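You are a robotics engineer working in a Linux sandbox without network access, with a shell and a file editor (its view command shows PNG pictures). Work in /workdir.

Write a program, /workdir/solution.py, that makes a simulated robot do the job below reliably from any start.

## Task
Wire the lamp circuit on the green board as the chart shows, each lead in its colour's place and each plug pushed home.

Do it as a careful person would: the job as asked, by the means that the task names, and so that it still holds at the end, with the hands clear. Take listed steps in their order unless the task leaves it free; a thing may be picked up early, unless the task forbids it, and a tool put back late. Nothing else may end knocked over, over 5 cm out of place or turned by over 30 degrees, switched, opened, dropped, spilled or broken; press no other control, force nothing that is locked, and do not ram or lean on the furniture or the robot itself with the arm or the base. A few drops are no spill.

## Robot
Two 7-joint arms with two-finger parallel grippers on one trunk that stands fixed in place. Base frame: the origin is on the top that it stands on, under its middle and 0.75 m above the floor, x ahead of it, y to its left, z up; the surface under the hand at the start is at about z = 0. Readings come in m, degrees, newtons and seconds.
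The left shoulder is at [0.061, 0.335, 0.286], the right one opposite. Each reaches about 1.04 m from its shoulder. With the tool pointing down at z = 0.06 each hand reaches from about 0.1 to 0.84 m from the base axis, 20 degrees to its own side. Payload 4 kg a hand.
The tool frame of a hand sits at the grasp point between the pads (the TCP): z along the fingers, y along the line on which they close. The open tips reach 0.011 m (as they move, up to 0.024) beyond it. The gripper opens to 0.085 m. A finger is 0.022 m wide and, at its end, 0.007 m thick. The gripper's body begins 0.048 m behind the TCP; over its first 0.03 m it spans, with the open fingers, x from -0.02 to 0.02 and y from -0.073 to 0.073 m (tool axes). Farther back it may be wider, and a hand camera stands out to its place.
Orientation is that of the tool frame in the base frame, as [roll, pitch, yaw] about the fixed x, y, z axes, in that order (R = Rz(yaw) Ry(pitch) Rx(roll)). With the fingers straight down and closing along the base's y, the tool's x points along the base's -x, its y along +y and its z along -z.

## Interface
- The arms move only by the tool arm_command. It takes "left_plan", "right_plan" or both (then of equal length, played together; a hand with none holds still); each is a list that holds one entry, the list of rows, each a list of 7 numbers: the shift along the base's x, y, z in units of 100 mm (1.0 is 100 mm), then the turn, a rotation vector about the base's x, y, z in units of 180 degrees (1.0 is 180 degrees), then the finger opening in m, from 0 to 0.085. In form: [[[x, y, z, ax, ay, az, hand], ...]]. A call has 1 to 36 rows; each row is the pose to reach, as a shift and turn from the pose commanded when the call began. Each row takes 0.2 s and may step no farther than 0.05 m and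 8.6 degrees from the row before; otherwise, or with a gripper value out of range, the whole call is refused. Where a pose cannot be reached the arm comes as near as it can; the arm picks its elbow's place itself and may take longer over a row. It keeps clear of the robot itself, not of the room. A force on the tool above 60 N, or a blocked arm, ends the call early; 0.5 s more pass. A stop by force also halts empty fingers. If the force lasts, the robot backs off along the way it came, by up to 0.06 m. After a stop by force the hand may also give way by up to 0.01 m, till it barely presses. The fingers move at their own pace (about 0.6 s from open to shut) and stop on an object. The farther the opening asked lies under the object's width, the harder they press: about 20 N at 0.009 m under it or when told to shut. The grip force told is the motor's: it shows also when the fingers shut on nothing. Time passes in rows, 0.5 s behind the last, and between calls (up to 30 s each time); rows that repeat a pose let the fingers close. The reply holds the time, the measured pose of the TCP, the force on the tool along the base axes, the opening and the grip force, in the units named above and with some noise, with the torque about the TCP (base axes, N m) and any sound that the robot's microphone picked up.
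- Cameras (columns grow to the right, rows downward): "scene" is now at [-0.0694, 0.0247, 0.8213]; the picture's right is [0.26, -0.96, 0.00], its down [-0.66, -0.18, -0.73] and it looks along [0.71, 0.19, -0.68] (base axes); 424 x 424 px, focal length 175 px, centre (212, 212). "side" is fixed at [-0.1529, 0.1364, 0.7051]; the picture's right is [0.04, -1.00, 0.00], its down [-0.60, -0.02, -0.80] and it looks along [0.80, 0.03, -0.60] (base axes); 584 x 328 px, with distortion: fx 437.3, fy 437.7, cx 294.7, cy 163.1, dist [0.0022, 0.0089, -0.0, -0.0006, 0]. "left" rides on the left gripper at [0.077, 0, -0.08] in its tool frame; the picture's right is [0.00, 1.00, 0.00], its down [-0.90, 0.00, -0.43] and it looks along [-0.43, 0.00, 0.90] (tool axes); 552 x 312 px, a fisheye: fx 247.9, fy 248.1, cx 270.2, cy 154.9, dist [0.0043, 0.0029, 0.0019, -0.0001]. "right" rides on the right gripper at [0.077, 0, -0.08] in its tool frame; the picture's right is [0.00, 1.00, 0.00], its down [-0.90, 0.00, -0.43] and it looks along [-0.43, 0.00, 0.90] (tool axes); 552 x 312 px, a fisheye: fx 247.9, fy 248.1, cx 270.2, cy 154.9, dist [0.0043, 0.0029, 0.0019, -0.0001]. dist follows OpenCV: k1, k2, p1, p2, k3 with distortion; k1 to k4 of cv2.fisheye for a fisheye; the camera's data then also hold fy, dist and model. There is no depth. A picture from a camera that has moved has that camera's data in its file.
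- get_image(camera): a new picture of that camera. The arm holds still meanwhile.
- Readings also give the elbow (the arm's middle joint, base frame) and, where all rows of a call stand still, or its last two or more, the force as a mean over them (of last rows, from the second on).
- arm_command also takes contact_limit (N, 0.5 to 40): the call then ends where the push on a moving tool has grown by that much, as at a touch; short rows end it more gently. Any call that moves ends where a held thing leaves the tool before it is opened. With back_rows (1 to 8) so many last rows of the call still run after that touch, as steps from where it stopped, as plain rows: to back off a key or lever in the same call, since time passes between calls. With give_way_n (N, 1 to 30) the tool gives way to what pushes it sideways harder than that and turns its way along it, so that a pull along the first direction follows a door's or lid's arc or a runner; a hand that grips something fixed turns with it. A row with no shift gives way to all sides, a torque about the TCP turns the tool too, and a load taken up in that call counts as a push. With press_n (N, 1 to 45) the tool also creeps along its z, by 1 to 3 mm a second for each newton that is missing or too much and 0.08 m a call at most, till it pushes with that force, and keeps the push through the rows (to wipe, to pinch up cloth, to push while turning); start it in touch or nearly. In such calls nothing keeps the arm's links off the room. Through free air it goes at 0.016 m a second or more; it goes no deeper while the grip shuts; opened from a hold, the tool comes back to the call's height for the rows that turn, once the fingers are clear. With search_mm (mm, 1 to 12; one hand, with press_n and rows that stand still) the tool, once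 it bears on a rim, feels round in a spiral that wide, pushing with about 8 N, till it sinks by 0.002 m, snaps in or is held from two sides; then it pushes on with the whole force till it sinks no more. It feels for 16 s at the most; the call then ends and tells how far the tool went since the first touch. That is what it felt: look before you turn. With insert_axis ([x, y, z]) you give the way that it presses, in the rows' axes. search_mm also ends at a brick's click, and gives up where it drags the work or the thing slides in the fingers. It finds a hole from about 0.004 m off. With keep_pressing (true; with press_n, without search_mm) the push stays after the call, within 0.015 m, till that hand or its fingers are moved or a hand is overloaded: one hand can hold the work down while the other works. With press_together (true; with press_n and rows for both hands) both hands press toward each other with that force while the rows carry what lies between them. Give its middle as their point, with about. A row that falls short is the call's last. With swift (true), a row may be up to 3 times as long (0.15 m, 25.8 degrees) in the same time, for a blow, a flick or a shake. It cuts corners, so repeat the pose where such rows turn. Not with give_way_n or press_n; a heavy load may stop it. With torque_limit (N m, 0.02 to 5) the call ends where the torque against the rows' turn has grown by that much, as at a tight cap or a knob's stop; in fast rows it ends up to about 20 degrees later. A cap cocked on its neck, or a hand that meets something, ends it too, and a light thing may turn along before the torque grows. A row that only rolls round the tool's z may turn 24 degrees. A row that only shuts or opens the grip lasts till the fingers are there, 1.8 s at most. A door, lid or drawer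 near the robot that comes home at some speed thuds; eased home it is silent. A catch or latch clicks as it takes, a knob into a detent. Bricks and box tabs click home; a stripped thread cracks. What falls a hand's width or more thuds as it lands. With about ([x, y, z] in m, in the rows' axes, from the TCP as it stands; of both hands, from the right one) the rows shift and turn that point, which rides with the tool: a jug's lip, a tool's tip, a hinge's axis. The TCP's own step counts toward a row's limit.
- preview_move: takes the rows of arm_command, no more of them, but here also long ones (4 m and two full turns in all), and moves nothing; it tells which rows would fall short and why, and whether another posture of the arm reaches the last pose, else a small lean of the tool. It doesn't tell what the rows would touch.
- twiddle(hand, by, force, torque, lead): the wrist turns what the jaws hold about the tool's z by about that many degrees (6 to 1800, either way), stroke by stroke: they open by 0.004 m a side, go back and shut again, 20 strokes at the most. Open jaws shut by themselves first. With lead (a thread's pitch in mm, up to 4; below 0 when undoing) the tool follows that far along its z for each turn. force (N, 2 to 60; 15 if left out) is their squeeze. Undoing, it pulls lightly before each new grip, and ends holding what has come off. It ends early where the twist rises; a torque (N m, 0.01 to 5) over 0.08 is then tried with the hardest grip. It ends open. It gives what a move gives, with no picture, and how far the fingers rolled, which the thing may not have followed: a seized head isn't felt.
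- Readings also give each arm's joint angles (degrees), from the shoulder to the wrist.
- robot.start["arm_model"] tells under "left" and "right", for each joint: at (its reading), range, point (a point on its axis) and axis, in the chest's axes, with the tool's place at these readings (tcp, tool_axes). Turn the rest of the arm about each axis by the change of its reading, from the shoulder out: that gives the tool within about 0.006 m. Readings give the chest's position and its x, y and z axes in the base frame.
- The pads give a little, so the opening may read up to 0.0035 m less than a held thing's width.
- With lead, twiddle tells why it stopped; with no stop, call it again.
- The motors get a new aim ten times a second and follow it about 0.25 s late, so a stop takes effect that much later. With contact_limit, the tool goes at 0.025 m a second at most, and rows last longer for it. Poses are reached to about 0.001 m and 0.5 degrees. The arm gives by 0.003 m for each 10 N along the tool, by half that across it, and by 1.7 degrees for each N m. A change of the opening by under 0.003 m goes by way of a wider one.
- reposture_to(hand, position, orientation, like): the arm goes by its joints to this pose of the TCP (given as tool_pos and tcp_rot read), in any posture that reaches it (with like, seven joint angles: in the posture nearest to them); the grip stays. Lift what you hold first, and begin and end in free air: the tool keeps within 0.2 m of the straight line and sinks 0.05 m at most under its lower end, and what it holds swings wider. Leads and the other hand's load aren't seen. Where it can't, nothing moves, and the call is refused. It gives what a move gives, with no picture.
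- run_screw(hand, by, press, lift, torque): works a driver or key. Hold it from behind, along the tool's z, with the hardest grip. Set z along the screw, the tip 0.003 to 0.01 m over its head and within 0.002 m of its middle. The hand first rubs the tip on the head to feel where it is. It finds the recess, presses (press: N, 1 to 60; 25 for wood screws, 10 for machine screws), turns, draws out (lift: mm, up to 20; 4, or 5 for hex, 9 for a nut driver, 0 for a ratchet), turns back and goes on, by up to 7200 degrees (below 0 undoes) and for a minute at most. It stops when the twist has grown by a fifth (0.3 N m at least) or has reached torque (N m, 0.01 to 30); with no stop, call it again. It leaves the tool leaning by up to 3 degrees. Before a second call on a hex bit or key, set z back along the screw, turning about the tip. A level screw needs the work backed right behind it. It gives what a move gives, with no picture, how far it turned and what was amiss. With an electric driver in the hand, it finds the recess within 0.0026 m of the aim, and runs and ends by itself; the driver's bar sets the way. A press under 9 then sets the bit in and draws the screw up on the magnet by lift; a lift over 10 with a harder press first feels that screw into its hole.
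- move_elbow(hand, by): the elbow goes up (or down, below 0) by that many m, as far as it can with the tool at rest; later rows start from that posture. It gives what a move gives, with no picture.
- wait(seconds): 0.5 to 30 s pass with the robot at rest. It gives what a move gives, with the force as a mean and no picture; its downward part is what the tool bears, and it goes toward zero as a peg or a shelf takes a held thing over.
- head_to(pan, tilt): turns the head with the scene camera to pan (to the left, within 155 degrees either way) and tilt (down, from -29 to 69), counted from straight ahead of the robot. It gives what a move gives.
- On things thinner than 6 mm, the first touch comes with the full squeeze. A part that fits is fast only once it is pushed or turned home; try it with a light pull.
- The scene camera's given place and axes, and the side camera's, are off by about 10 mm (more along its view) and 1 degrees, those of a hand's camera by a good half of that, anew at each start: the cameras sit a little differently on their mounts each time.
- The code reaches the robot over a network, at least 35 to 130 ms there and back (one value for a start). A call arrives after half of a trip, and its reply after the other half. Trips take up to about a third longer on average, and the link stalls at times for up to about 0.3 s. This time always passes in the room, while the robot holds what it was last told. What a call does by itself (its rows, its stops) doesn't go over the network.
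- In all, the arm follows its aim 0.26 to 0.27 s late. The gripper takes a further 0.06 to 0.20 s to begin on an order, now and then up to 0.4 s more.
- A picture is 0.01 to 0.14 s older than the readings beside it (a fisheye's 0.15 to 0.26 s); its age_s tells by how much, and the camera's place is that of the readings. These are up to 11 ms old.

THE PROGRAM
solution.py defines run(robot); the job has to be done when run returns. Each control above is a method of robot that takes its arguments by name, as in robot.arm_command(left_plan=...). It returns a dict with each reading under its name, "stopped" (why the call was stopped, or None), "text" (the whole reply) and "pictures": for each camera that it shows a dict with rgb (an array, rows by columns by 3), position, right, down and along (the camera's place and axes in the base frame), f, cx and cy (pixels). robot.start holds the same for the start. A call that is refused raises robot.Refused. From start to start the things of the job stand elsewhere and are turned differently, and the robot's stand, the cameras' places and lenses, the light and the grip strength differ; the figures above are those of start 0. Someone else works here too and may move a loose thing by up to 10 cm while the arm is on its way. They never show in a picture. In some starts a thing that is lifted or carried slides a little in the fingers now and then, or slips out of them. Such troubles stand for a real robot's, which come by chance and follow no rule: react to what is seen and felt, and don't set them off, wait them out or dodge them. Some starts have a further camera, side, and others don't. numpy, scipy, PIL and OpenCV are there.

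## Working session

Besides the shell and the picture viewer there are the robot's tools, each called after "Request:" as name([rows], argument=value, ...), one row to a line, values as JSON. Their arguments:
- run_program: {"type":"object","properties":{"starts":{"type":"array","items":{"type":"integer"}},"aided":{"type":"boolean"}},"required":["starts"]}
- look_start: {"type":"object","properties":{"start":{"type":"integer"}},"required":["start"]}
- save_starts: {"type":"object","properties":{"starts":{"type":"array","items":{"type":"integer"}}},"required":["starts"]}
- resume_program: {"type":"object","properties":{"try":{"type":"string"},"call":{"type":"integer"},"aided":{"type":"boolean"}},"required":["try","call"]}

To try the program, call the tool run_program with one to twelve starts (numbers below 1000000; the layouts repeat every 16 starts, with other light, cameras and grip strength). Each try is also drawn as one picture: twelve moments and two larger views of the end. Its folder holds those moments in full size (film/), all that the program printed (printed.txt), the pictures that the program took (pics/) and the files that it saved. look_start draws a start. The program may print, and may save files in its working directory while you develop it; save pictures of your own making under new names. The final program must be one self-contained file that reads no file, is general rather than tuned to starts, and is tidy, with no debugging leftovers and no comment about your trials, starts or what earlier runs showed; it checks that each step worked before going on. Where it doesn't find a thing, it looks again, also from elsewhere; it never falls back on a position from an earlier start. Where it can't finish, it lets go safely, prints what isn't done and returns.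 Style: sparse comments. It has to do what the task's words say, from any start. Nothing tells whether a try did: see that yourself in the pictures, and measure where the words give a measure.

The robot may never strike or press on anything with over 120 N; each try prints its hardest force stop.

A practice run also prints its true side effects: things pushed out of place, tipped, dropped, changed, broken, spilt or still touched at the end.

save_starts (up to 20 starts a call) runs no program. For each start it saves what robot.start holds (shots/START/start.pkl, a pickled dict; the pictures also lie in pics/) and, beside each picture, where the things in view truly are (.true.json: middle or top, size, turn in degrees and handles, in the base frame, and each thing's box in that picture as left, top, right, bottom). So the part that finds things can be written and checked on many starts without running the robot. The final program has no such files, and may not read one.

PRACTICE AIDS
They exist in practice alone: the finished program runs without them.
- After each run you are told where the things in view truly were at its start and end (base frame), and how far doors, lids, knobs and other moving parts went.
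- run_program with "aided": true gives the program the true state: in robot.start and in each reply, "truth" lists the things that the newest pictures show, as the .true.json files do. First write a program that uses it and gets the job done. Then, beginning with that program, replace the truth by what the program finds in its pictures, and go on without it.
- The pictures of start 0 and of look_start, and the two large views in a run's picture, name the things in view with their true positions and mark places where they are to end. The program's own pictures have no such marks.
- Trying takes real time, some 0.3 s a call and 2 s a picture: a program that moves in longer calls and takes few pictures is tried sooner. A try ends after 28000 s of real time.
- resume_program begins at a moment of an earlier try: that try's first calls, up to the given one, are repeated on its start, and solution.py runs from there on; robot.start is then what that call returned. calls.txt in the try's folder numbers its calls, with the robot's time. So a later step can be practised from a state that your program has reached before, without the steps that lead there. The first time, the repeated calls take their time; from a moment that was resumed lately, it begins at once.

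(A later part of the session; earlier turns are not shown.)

```bash
cd /workdir; cat src/d_hand.py src/e_job.py src/dev.py; cat mk.sh pics.py tr.py
```

```text
# ---------------------------------------------------------------- the arm

FLIP = np.diag([1.0, -1.0, -1.0])
UPPER_ARM, FOREARM, WRIST_TO_TCP = 0.4208, 0.3143, 0.3095
FINGER_CORNER = np.array([-0.011, 0.0, 0.0244])


class Trouble(Exception):
    """A step did not work."""


def attitude(turn, tilt, roll=0.0):
    """Tool axes with the camera towards azimuth turn, and the fingers tilted that way from straight down."""
    return Rot.from_euler("ZYX", [turn, -tilt, roll], degrees=True).as_matrix() @ FLIP


def angles_of(axes):
    return Rot.from_matrix(axes @ FLIP).as_euler("ZYX", degrees=True) * [1, -1, 1]


def working_turn(turn):
    """The same azimuth within the range that the left wrist turns through."""
    return wrap(turn + 20.0) - 20.0


def gripper_points(opening):
    """Points on the outside of the fingers, the linkage and the housings, in the tool frame."""
    half = opening / 2
    sections = [(0.011, half + 0.0075, 0.0244), (0.011, half + 0.0135, 0.016), (0.011, half + 0.0135, 0.004),
                (0.013, half + 0.0135, -0.008), (0.014, half + 0.0145, -0.02), (0.014, half + 0.026, -0.032),
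                (0.02, half + 0.039, -0.048), (0.02, 0.068, -0.072), (0.038, 0.038, -0.105), (0.047, 0.047, -0.16)]
    points = [(i * x, j * y, z) for x, y, z in sections for i in (-1, 0, 1) for j in (-1, 1)]
    points += [(i * 0.011, j * half, z) for i in (-1, 0, 1) for j in (-1, 1) for z in (0.0244, 0.012)]
    points += [(x, y, z) for x in (-0.056, 0.065, 0.099) for y in (-0.02, 0, 0.02) for z in (-0.084, -0.123)]
    return np.array(points)


class Hand:
    def __init__(self, robot, side):
        self.robot, self.side, self.reply = robot, side, robot.start
        self.opening = float(np.clip(self.read("grip_width"), 0, 0.085))
        self.shoulder = np.array(robot.start["chest position"]) + robot.start["arm_model"][side]["point"][1]
        self.turn = 180.0
        self.offset = np.zeros(3)
        self.mount = np.zeros(6)
        self.aim = self.read("tool_pos")
        self.heard = ""

    def read(self, name):
        return np.array(self.reply[f"{self.side}_{name}"], float)

    @property
    def tool(self):
        axes = Rot.from_euler("xyz", self.read("tcp_rot"), degrees=True).as_matrix()
        return Frame(self.read("tool_pos") + self.offset, axes)

    @property
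    def angles(self):
        turn, tilt, roll = angles_of(self.tool.R)
        return np.array([self.turn + wrap(turn - self.turn), tilt, roll])

    @property
    def force(self):
        return self.read("mean force" if f"{self.side}_mean force" in self.reply else "wrist_force")

    def reaches(self, place, angles):
        """Whether the arm takes this pose with its elbow up and its wrist clear of its limits."""
        fingers = attitude(*angles)[:, 2]
        span = place - WRIST_TO_TCP * fingers - self.shoulder
        length = np.linalg.norm(span)
        if not 0.3 < length < 0.72:
            return False
        along = (length ** 2 + UPPER_ARM ** 2 - FOREARM ** 2) / (2 * length)
        elbow = along * unit(span) + np.sqrt(UPPER_ARM ** 2 - along ** 2) * unit(UP - span * span[2] / length ** 2)
        bend = np.degrees(np.arccos(unit(span - elbow) @ fingers))
        return bend < 111 and abs(angles[0] - azimuth(span)) < 160

    def look(self):
        view = View(self.robot.get_image(camera=self.side)["pictures"][self.side], self.mount)
        # The camera's given place tells the hand's place more truly than the TCP reading does.
        self.offset = self.offset + view.given.o - self.tool.out(CAMERA_AT)
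        return view

    def took(self, reply):
        self.reply = reply
        self.heard += str(reply.get("heard", ""))
        self.turn += wrap(angles_of(self.tool.R)[0] - self.turn)

    def play(self, poses, **options):
        """Run poses as rows; tells whether they ran to their end."""
        axes = self.tool.R
        for i in range(0, len(poses), 24):
            part = poses[i:i + 24]
            rows = [[*map(float, (pose.o - self.offset - self.aim) * 10),
                     *map(float, Rot.from_matrix(pose.R @ axes.T).as_rotvec() / np.pi), self.opening] for pose in part]
            self.took(self.robot.arm_command(**{f"{self.side}_plan": [rows]}, **options))
            self.aim, axes = part[-1].o - self.offset, part[-1].R
            off = self.read("tool_pos") - self.aim
            if self.reply["stopped"] or any("out of reach" in key for key in self.reply) or np.linalg.norm(off) > 0.02:
                self.aim = self.read("tool_pos")
                return False
        if np.linalg.norm(self.force) < 2:
            self.aim = self.aim + 0.3 * off
        return True

    def go(self, *stops, opening=None, pace=1.0, **options):
        """Move through stops, each a place and (turn, tilt); tells whether the last one was reached."""
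        if opening is not None:
            self.opening = float(opening)
        path = np.array([np.r_[self.aim + self.offset, self.angles]] + [np.r_[p, angles, 0.0][:6] for p, angles in stops])
        steps = np.diff(path, axis=0)
        effort = np.maximum(np.linalg.norm(steps[:, :3], axis=1) / 0.04, np.linalg.norm(steps[:, 3:], axis=1) / 6.5)
        marks = np.r_[0, np.cumsum(effort / pace + 1e-9)]
        count = int(np.ceil(marks[-1])) + 2
        speed = np.minimum(np.minimum(np.arange(1, count + 1), np.arange(count, 0, -1)), 3.0)
        times = np.r_[np.cumsum(speed) / speed.sum(), 1, 1] * marks[-1]
        track = np.column_stack([np.interp(times, marks, column) for column in path.T])
        poses = [Frame(row[:3], attitude(*row[3:])) for row in track]
        self.play(poses, **options)
        askew = np.degrees(Rot.from_matrix(self.tool.R @ poses[-1].R.T).magnitude())
        return np.linalg.norm(self.tool.o - poses[-1].o) < 0.005 and askew < 2.5

    def must_go(self, *stops, **options):
        if not self.go(*stops, **options):
            raise Trouble(self.reply["stopped"] or "the hand fell short of its pose")

    def slide_to(self, place, step=0.01, **options):
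        start, axes = self.aim + self.offset, self.tool.R
        count = max(2, int(np.ceil(np.linalg.norm(place - start) / step)))
        parts = np.r_[np.arange(1, count + 1) / count, 1, 1]
        return self.play([Frame(start + part * (place - start), axes) for part in parts], **options)

    def grip(self, opening):
        self.opening = float(opening)
        self.play([Frame(self.aim + self.offset, self.tool.R)] * 4)
        return float(self.read("grip_width"))

    def straighten(self):
        """In free air with the fingers down: bring the elbow back up and the wrist back to its usual side."""
        joints = self.read("joint angles")
        if abs(joints[2]) < 35 and abs(joints[4]) < 45 and joints[5] > 0:
            return
        swing = azimuth(self.tool.o - self.shoulder)
        like = [-swing, 35.0, 0.0, 70.0, 0.0, 75.0, float(np.clip(swing - self.angles[0], -170, 170))]
        try:
            self.took(self.robot.reposture_to(hand=self.side, position=self.read("tool_pos").tolist(),
                                              orientation=self.read("tcp_rot").tolist(), like=like))
        except self.robot.Refused:
            return
        self.aim = self.read("tool_pos")


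# ---------------------------------------------------------------- the job

GRIP_BACK = 0.021
PLUG_TURN = -95.0
SEAT_FORCE = 15.0


def box_distance(points, low, high):
    q = np.maximum(np.asarray(low) - points, points - np.asarray(high))
    return np.linalg.norm(np.maximum(q, 0), axis=-1) + np.minimum(q.max(-1), 0)


def grasp_pose(plug, lean, skew=0.0, aside=0.0, depth=0.0056):
    """Place and angles of a hand that leans back over the wire by lean, its finger corners depth under the axis."""
    angles = (working_turn(azimuth(plug.axis) + skew), lean - plug.dip)
    corner = plug.at(GRIP_BACK) - depth * plug.R[:, 0] + aside * plug.R[:, 1]
    place = corner - attitude(*angles) @ FINGER_CORNER
    lowest = Frame(place, attitude(*angles)).out(gripper_points(0.02))[:, 2].min()
    return place + max(0.0, 0.0008 - lowest) * UP, angles


class Job:
    def __init__(self, robot):
        self.robot = robot
        self.hand = Hand(robot, "left")
        self.board = self.chart = self.held = None
        self.wiring, self.seated, self.lying = {}, set(), {}
        self.mistaken = []

    def socket(self, name):
        return self.board.out([*SOCKETS[name], 0])

    def clearance(self, points, but=None):
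        """How far points keep from the board, the chart and the plugs."""
        local = self.board.into(points)
        gaps = [box_distance(local, [*-BOARD_HALF, -1], [*BOARD_HALF, 0])]
        gaps += [box_distance(local, [x - a, y - b, -1], [x + a, y + b, h]) for x, y, a, b, h in PARTS]
        for x, y in (SOCKETS[name] for name in self.seated):
            gaps.append(box_distance(local, [x, y, -1], [x, y, SLEEVE]) - PLUG_R)
        for plug in (plug for plugs in self.lying.values() for plug in plugs):
            if but is None or np.linalg.norm(plug.middle - but.middle) > 0.015:
                gaps.append(box_distance(plug.into(points), [0, 0, -BODY], [0, 0, 0]) - PLUG_R + 0.003)
        if self.chart is not None:
            gaps.append(box_distance(self.chart.into(points), [-CHART_HALF, -0.175, -CHART_DEPTH], [CHART_HALF, 0.14, 0]) - 0.01)
        return np.min(gaps, axis=0).min(-1)

    # ---- looking

    def vantage(self, local, turn, tilt):
        """A pose over the board, drawn towards the shoulder as far as the reach asks."""
        place, angles = self.board.out(local), (working_turn(self.board.yaw + turn), tilt)
        for _ in range(20):
            if self.hand.reaches(place, angles):
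                break
            place = place + 0.012 * unit((self.hand.shoulder - place) * [1, 1, 0]) * np.sign(
                np.linalg.norm((self.hand.shoulder - place)[:2]) - 0.4)
        return place, angles

    def rise_to(self, place, angles, opening=0.085):
        """Up and out of the wires first, then over with the fingers down."""
        hand = self.hand
        here, (turn, tilt, _) = hand.tool.o, hand.angles
        stops = []
        if here[2] < 0.18:
            stops.append((np.r_[here[:2], 0.18], (turn, np.clip(tilt, -15, 15))))
            hand.go(*stops)
        if not hand.go((place, angles), opening=opening):
            hand.straighten()
            hand.go((place, angles))
        hand.straighten()

    def find_board(self):
        pictures = self.robot.start["pictures"]
        sights = [spot_board(View(pictures[name])) for name in ("left", "right") if name in pictures]
        for pan, tilt in ((None, None), (30, 50), (0, 55), (60, 50), (-30, 50)):
            if max((score for score, _ in sights), default=0) > 0.45:
                break
            if pan is not None:
                self.robot.head_to(pan=pan, tilt=tilt)
            sights.append(spot_board(View(self.robot.get_image(camera="scene")["pictures"]["scene"])))
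        score, self.board = max(sights, key=lambda sight: sight[0])
        if score < 0.3:
            raise Trouble("the board is not to be seen")

    def follow_board(self, view, enough=0.5):
        """The board as this view shows it, also if it has been moved; None if it does not."""
        board, _, met = fit_board([view], self.board, self.hand.mount, False, (5, 3, 2, 2))
        if met < enough:
            score, guess = spot_board(view, self.board)
            if guess is None:
                return None
            board, _, met = fit_board([view], guess, self.hand.mount, False, (10, 6, 3, 2, 2))
        note("board", board.o, board.yaw, met)
        return board if met >= enough else None

    def survey(self):
        """See the board from all round, which also tells how the hand's camera really sits."""
        hand = self.hand
        tour = [((0, -0.1, 0.26), 90, 5), ((0.1, -0.1, 0.19), 0, 8), ((0, -0.13, 0.15), -90, 5), ((0.03, -0.15, 0.12), -150, -8)]
        for _ in range(3):
            views, boards = [], []
            for stop in tour:
                hand.go(self.vantage(*stop), opening=0.085)
                view = hand.look()
                score, guess = spot_board(view, self.board)
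                if score < 0.3:
                    score, guess = spot_board(view)
                if score >= 0.3:
                    views.append(view)
                    boards.append(guess)
                    self.board = guess
            if len(views) >= 3 and np.ptp([board.o for board in boards], axis=0).max() < 0.03:
                board, mount, met = fit_board(views, self.board, np.zeros(6), True, (12, 8, 5, 3, 2, 2))
                each = [fit_board([view], board, mount, False, (3, 2)) for view in views]
                note("survey", board.o, board.yaw, mount, met, [(np.round((b.o - board.o) * 1e3, 2), round(m, 2)) for b, _, m in each])
                if all(m > 0.5 and np.linalg.norm(b.o - board.o) < 0.001 for b, _, m in each):
                    self.board, hand.mount = board, mount
                    return
            tour.reverse()
        raise Trouble("the board could not be measured")

    def read_chart(self):
        dots = {}
        for x, z, tilt in ((0, 0.25, -24), (-0.08, 0.22, -30), (0.08, 0.22, -30), (-0.16, 0.27, -22), (0.16, 0.27, -22), (0, 0.3, -12)):
            self.hand.go(self.vantage((x, -0.06, z), -90, tilt), opening=0.085)
            view = self.hand.look()
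            drawing = spot_chart(view, self.board)
            if drawing is None:
                continue
            self.chart = drawing
            dots.update(read_dots(view, drawing))
            note("chart", drawing.o, dots)
            if sorted(dots.values()) == sorted(2 * COLOURS):
                self.wiring = dots
                return
        raise Trouble("the chart could not be read")

    def is_loose(self, view, plug):
        """False for what only looks like a lying plug: print, parts of the board, and plugs in sockets."""
        ray = at_height(view, plug.middle, np.arange(PLUG_R, 0.3, 0.004))
        local = self.board.into(ray)
        columns = [(*SOCKETS[name], SLEEVE + 0.01) for name in self.seated] + [(*PARTS[2][:2], PARTS[2][4])]
        if any(box_distance(local, [x, y, 0], [x, y, h]).min() < 0.01 for x, y, h in columns):
            return False
        if self.chart is not None:
            if box_distance(self.chart.into(ray), [-CHART_HALF, -0.165, -0.1], [CHART_HALF, 0.14, 0]).min() < 0.002:
                return False
        over_board = (abs(self.board.into(at_height(view, plug.middle, BOARD_TOP))[:2]) < BOARD_HALF).all()
        return over_board == (plug.middle[2] > BOARD_TOP)

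    def loose_plugs(self, view, colour, centre, half_x, half_y):
        """The loose plugs of a colour round a centre, the surest first."""
        found = [sight for z in (PLUG_R, BOARD_TOP + PLUG_R)
                 for sight in spot_plugs(view, colour, Frame([*centre[:2], z], self.board.R), half_x, half_y)]
< truncated lines 307-379 >
... + height * UP
                points = Frame(place, attitude(*angles)).out(gripper_points(0.06))
                if hand.reaches(place, angles) and self.clearance(points) > 0.02:
                    stops = [(place, angles)]
                    if abs(angles[0] - hand.angles[0]) > 25:
                        upright = next((p for p in (place, (place + hand.tool.o) / 2) if hand.reaches(p, (angles[0], 5))), hand.tool.o)
                        stops.insert(0, (np.r_[upright[:2], max(upright[2], 0.2)], (angles[0], 5)))
                    hand.must_go(*stops, opening=0.06)
                    return hand.look()
        raise Trouble("the plug is out of reach")

    def measure(self, colour, rough):
        """The pose of a loose plug from two close views, and whether another lead lies against it."""
        out = np.sign(rough.R[:, 1] @ -self.board.R[:, 1]) or 1.0
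        first = self.close_view(rough, [(0.08 * out, 0.13), (-0.08 * out, 0.15), (0.05 * out, 0.15)])
        plugs = self.loose_plugs(first, colour, rough.middle, 0.14, 0.14)
        if not plugs:
            self.mistaken.append(rough.middle)
            raise Trouble(f"the {colour} plug is not where it seemed to be")
        seen = min(plugs, key=lambda plug: np.linalg.norm(plug.middle - rough.middle))
        side = np.sign((first.camera.o - seen.middle) @ seen.R[:, 1])
        second = self.close_view(seen, [(-0.015 * side, 0.09), (-0.015 * side, 0.12), (-0.03 * side, 0.15)])
        score, plug = cross_bearings(first, second, colour, seen)
        plug, met = fit_plug([first, second], colour, plug, [0.003, 0.003, 0.005, 0.1, 0.1])
        note("measured", round(score, 2), round(met, 2), plug.at(0.0135), plug.dip, truth=colour)
        if score < 0.6 or met < 0.6:
            raise Trouble(f"two views of the {colour} plug do not agree")
        if plug.middle[2] < PLUG_R + 0.0015 and abs(plug.dip) < 5:
            dip = np.radians(max(0.0, plug.dip) if plug.dip > 1.5 else 0.0)
            plug = Plug.pointing(at_height(second, plug.o, PLUG_R), np.cos(dip) * heading(azimuth(plug.axis)) - np.sin(dip) * UP)
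        beside = np.array([plug.at(back) + side * aside * plug.R[:, 1] - 0.0045 * UP for back in np.arange(0.012, 0.034, 0.003)
                           for side in (-1, 1) for aside in np.arange(0.006, 0.025, 0.002)])
        crowded = any((second.sample(second.share(other), beside) > 0.5).sum() > 1 for other in COLOURS if other != colour)
        return Plug.pointing(plug.o, plug.axis), crowded

    def pick(self, colour, rough):
        hand = self.hand
        plug, crowded = self.measure(colour, rough)
        self.lying[colour] = [other for other in self.lying[colour] if other is not rough]
        grasp = self.plan_grasp(plug, crowded)
        if grasp is None:
            raise Trouble(f"the {colour} plug cannot be gripped where it lies")
        _, place, angles, opening = grasp
        note("grasp", grasp, crowded)
        hand.must_go((place + 0.05 * UP, angles), opening=opening)
        hand.must_go((place + 0.018 * UP, angles), pace=0.5)
        view = hand.look()
        again, met = fit_plug([view], colour, plug, [0.0001, 0.003, 0.003, 0.1, 0.002])
        note("again", (again.o - plug.o) * 1e3, met)
        if met < 0.55 or np.linalg.norm(again.middle - plug.middle) > 0.004:
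            raise Trouble(f"the {colour} plug has moved")
        hand.slide_to(place + (again.middle - plug.middle) * [1, 1, 0], step=0.004)
        if hand.force[2] > 2 or hand.reply["stopped"]:
            hand.slide_to(hand.tool.o + 0.0005 * UP)
        width = hand.grip(0.0)
        self.held = again.inside(hand.tool)
        centre = self.held.at(GRIP_BACK) * [1, 0, 1]
        axis = unit(self.held.axis * [1, 0, 1])
        self.held = Plug.pointing(centre + GRIP_BACK * axis, axis, np.array([0.0, 1.0, 0.0]))
        self.origin = hand.tool.o, hand.angles
        if not 0.0105 < width < 0.0148:
            raise Trouble(f"the fingers shut to {width * 1000:.0f} mm, not on the plug alone")
        hand.slide_to(hand.tool.o + 0.03 * UP)
        self.check_hold(colour)

    def check_hold(self, colour):
        """See how the plug sits in the fingers now; gives the view."""
        hand = self.hand
        if hand.read("grip_width") < 0.009:
            self.held = None
            raise Trouble(f"the {colour} plug slipped out")
        view = hand.look()
        plug = self.held.carried_by(hand.tool)
        slides = np.arange(-0.012, 0.0121, 0.001)
        scores = plug_scores(view, view.share(colour), plug.at(BODY / 2 - slides), plug.axis)
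        slide = slides[(scores - 4 * abs(slides)).argmax()]
        plug, met = fit_plug([view], colour, plug.nudged([0, 0, slide, 0, 0, 0]), [0.0001, 0.001, 0.004, 0.03, 0.002])
        before, self.held = self.held, plug.inside(hand.tool)
        note("hold", round(scores.max(), 2), round(met, 2), (before.into(self.held.o) * 1e3).round(2), plug.at(0.0135), plug.dip, truth=colour)
        if met < 0.45:
            raise Trouble(f"the {colour} plug does not sit right in the fingers")
        return view

    def put_down(self):
        """Lay the held plug back where it was taken, or just open, and draw back."""
        hand = self.hand
        if self.held is not None and hand.read("grip_width") > 0.002:
            place, angles = self.origin
            if np.linalg.norm(hand.tool.o - place) > 0.05:
                hand.slide_to(hand.tool.o + max(0.0, 0.13 - hand.tool.o[2]) * UP, step=0.02)
                hand.go((hand.tool.o, (hand.angles[0], 0)), (place + 0.1 * UP, (angles[0], 0)), (place + 0.05 * UP, angles))
            hand.slide_to(place + 0.002 * UP, step=0.004, contact_limit=8)
        self.held = None
        if hand.opening < 0.02:
            hand.grip(0.026)
        if hand.tool.o[2] < 0.12:
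            hand.slide_to(hand.tool.o - 0.04 * hand.tool.R[:, 2])

    # ---- plugging in

    def upright(self, name, tip_height, back=0.0):
        """Place and angles that hold the plug upright with its tip over a socket, or back from there."""
        tilt = -np.degrees(np.arctan2(self.held.axis[0], self.held.axis[2]))
        for turn in PLUG_TURN + np.array([0, 15, -15, 30, -30, 45, -45, 70]):
            axes = attitude(turn, tilt)
            home = self.socket(name) - axes @ self.held.at(-PIN)
            if all(self.hand.reaches(home + z * UP + b * heading(turn), (turn, tilt)) for z, b in ((-PIN, 0), (0.07, 0.05))):
                return home + tip_height * UP + back * heading(turn), (turn, tilt)
        raise Trouble(f"socket {name} is out of reach")

    def carry(self, colour, name):
        hand = self.hand
        place, angles = self.upright(name, 0.055, 0.05)
        here, turn = hand.tool.o, hand.angles[0]
        lifted = np.r_[here[:2] + 0.35 * (place - here)[:2], max(0.12, here[2])]
        nearly = np.r_[here[:2] + 0.8 * (place - here)[:2], place[2]]
        stops = [(here + 0.03 * UP, hand.angles), (lifted, (turn, 5)), (nearly, (angles[0], -10)), (place, angles)]
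        if not hand.go(*stops, pace=0.8) and hand.read("grip_width") > 0.009:
            raise Trouble(hand.reply["stopped"] or "the hand fell short of the socket")
        for tip_height, back in ((0.018, 0.04), (0.008, 0.0)):
            view = self.check_hold(colour)
            self.aim_at(view, name)
            hand.go(self.upright(name, tip_height, back), pace=0.5)

    def aim_at(self, view, name):
        """Bring the board's place up to date from a low view, which tells left and right better than distance."""
        board = self.follow_board(view, 0.35)
        if board is None:
            raise Trouble("the board is not where it was")
        off = board.out([*SOCKETS[name], 0]) - self.socket(name)
        across = self.hand.tool.R[:, 1]
        note("aim", (off @ across * 1e3).round(2), (off @ np.cross(UP, across) * 1e3).round(2))
        self.board = board if np.linalg.norm(off) > 0.003 else Frame(self.board.o + (off @ across) * across * [1, 1, 0], self.board.R)

    def tip(self):
        return self.hand.tool.out(self.held.at(-PIN))

    def tip_to(self, place, **options):
        return self.hand.slide_to(place - self.hand.tool.R @ self.held.at(-PIN), **options)

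    def enter(self, colour, name):
        """Feel the pin into the hole."""
        hand = self.hand
        self.aim_at(self.check_hold(colour), name)
        ahead, across = heading(hand.angles[0]), heading(hand.angles[0] + 90)
        for a, b in ((0, 0), (1, 0), (-1, 0), (2, 0), (-2, 0), (0, 1), (0, -1), (3, 0), (-3, 0)):
            spot = self.socket(name) + 0.002 * (a * ahead + b * across)
            self.tip_to(spot + 0.003 * UP)
            for _ in range(2):
                self.tip_to(spot - 0.004 * UP, step=0.001, contact_limit=3.5)
                depth = BOARD_TOP - self.tip()[2]
                note("poke", (a, b), ((self.tip() - self.socket(name)) * 1e3).round(2), hand.force, truth=colour)
                if depth > 0.002:
                    return
            hand.slide_to(hand.tool.o + 0.004 * UP)
            self.check_hold(colour)
        raise Trouble(f"the pin did not find socket {name}")

    def press(self, travel):
        hand = self.hand
        hand.slide_to(hand.tool.o - travel * UP, step=0.0012, contact_limit=SEAT_FORCE)
        note("pressed", (hand.force), hand.heard)
        if hand.force[2] > 3:
            hand.slide_to(hand.tool.o)

    def let_go(self, colour, name):
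        """Open, draw back, and see how far the plug stands off the board."""
        hand = self.hand
        hand.grip(0.028)
        self.held = None
        hand.slide_to(hand.tool.o + 0.04 * heading(hand.angles[0]) + 0.012 * UP)
        gap = standing_height(hand.look(), colour, self.socket(name))
        note("stands", name, gap, hand.heard, truth=colour)
        return gap

    def insert(self, colour, name):
        hand = self.hand
        self.enter(colour, name)
        hand.heard = ""
        self.press(self.tip()[2] - BOARD_TOP + PIN + 0.008)
        note("front", (self.tip() + PIN * UP - self.socket(name)) * 1e3)
        gap = self.let_go(colour, name)
        if "snap" in hand.heard or (gap is not None and gap < 0.002):
            self.seated.add(name)
        hand.slide_to(hand.tool.o - 0.05 * hand.tool.R[:, 2], step=0.02)

    def work(self):
        Hand(self.robot, "right").go((np.array([0.36, -0.33, 0.3]), (180, 0)))
        self.find_board()
        self.survey()
        self.read_chart()

        def span(colour):
            return np.linalg.norm(np.subtract(*(SOCKETS[name] for name in SOCKETS if self.wiring[name] == colour)))

        for colour in sorted(COLOURS, key=span):
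            for _ in range(5):
                if not self.open_sockets(colour):
                    break
                try:
                    self.overview(colour)
                    plug, name = self.choose(colour)
                    note("== take", colour, self.board.into(plug.middle).round(3), "to", name)
                    self.pick(colour, plug)
                    self.carry(colour, name)
                    self.insert(colour, name)
                except Trouble as trouble:
                    print(f"Trying again: {trouble}.")
                    self.put_down()
        self.rise_to(*self.vantage((0, -0.17, 0.28), -90, 3))
        self.hand.look()


def run(robot):
    job = Job(robot)
    try:
        job.work()
    except (Trouble, robot.Refused) as trouble:
        print(f"Stopped: {trouble}.")
        job.put_down()
    missing = [name for name in SOCKETS if name not in job.seated]
    print(f"Not done: no plug is home in {', '.join(missing)}." if missing else "All six plugs are home.")


import pickle, traceback
LOG=[]; OUT=[]; ALL=[]
np.set_printoptions(precision=4,suppress=True,linewidth=200)
def say(*a): OUT.append(' '.join(str(x) for x in a))
_print=print
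def print(*a): say('!!',*a); _print(*a)
class Spy:
    def __init__(s,r): s.r=r; s.start=r.start; s.Refused=r.Refused; s.last=r.start; s.n=0
    def __getattr__(s,name):
        f=getattr(s.r,name)
        def call(**kw):
            r=f(**kw); s.n+=1
            if name=='get_image':
                LOG.append((s.n,kw['camera'],{**s.last,**r},snap())); say(f'   #{s.n} pic',kw['camera'],len(LOG)-1)
            elif name!='preview_move':
                s.last=r; h='right' if 'right_plan' in kw or kw.get('hand')=='right' else 'left'
                ex={k[:40]:v for k,v in r.items() if not k.startswith(('left_','right_','chest','head','stopped')) and 'joints allow' not in k and k not in('truth','pictures','text','time')}
                a=angles_of(Rot.from_euler('xyz',r[h+'_tcp_rot'],degrees=True).as_matrix())
                say(f'   #{s.n} {r["time"]}',name[:4],h[0],{k:v for k,v in kw.items() if k in('contact_limit',)} or '',r[h+'_tool_pos'],a.round().astype(int),'F',r.get(h+'_mean force',r[h+'_wrist_force']),'w',r[h+'_grip_width'],r[h+'_finger_force'],'q',np.round(r[h+'_joint angles']).astype(int),(r['stopped'] or '')[:90],ex or '')
            return r
        return call
JOB=[]
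def snap():
    if not JOB: return None
    j=JOB[0]; f=lambda x: None if x is None else (x.o,x.R)
    return dict(mount=j.hand.mount,board=f(j.board),chart=f(j.chart),held=f(j.held),seated=set(j.seated),tool=f(j.hand.tool))
def note(*a,truth=None):
    T=[(t['centre'],t.get('tilt')) for t in LOG[-1][2].get('truth',[]) if t['name']==f'{truth} plug'] if truth and LOG else ''
    say(*[round(float(x),4) if isinstance(x,(float,np.floating)) else x for x in a],T or '')
_run=run; _init=Job.__init__
def _init2(s,r): _init(s,r); JOB[:]=[s]
Job.__init__=_init2
def run(robot):
    try: _run(Spy(robot))
    except Exception: print(traceback.format_exc())
    finally:
        for e in LOG:
            p=e[2]['pictures'][e[1]]; p['rgb']=cv2.imencode('.png',p['rgb'])[1]
            e[2]['pictures']={e[1]:p}; e[2].pop('arm_model',None)
        pickle.dump(LOG,open('log.pkl','wb')); open('notes.txt','w').write('\n'.join(OUT)+'\n')
cd /workdir; cat src/a_head.py src/b_vision.py src/c_plug.py src/d_hand.py src/e_job.py src/dev.py > solution.py; python3 -c "import solution"
import sys,pickle,cv2,numpy as np
from show import sheet
def load(d):
    L=pickle.load(open(d+'/log.pkl','rb'))
    for e in L:
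        p=e[2]['pictures'][e[1]]
        if p['rgb'].ndim<3: p['rgb']=cv2.imdecode(p['rgb'],1)
    return L
if __name__=='__main__':
    C={}; ims=[]; d=None; lab=[]
    for a in sys.argv[3:]:
        if '/' in a: d=a; C[d]=load(d); continue
        e=C[d][int(a)]; ims.append((255*(e[2]['pictures'][e[1]]['rgb'][:,:,::-1]/255)**.75).astype(np.uint8)); lab.append(d.split('start')[-1]+':'+a)
    sheet(ims,int(sys.argv[1]),'v.png',float(sys.argv[2]),lab)
import json,glob
def truth(s):
    T={}
    for f in glob.glob(f'/workdir/shots/{s}/pics/*.true.json'):
        for t in json.load(open(f))['things']: T[(t['name'],tuple(t['centre']))]=t
    return list(T.values())
def get(T,n): return [t for t in T if t['name']==n]
```

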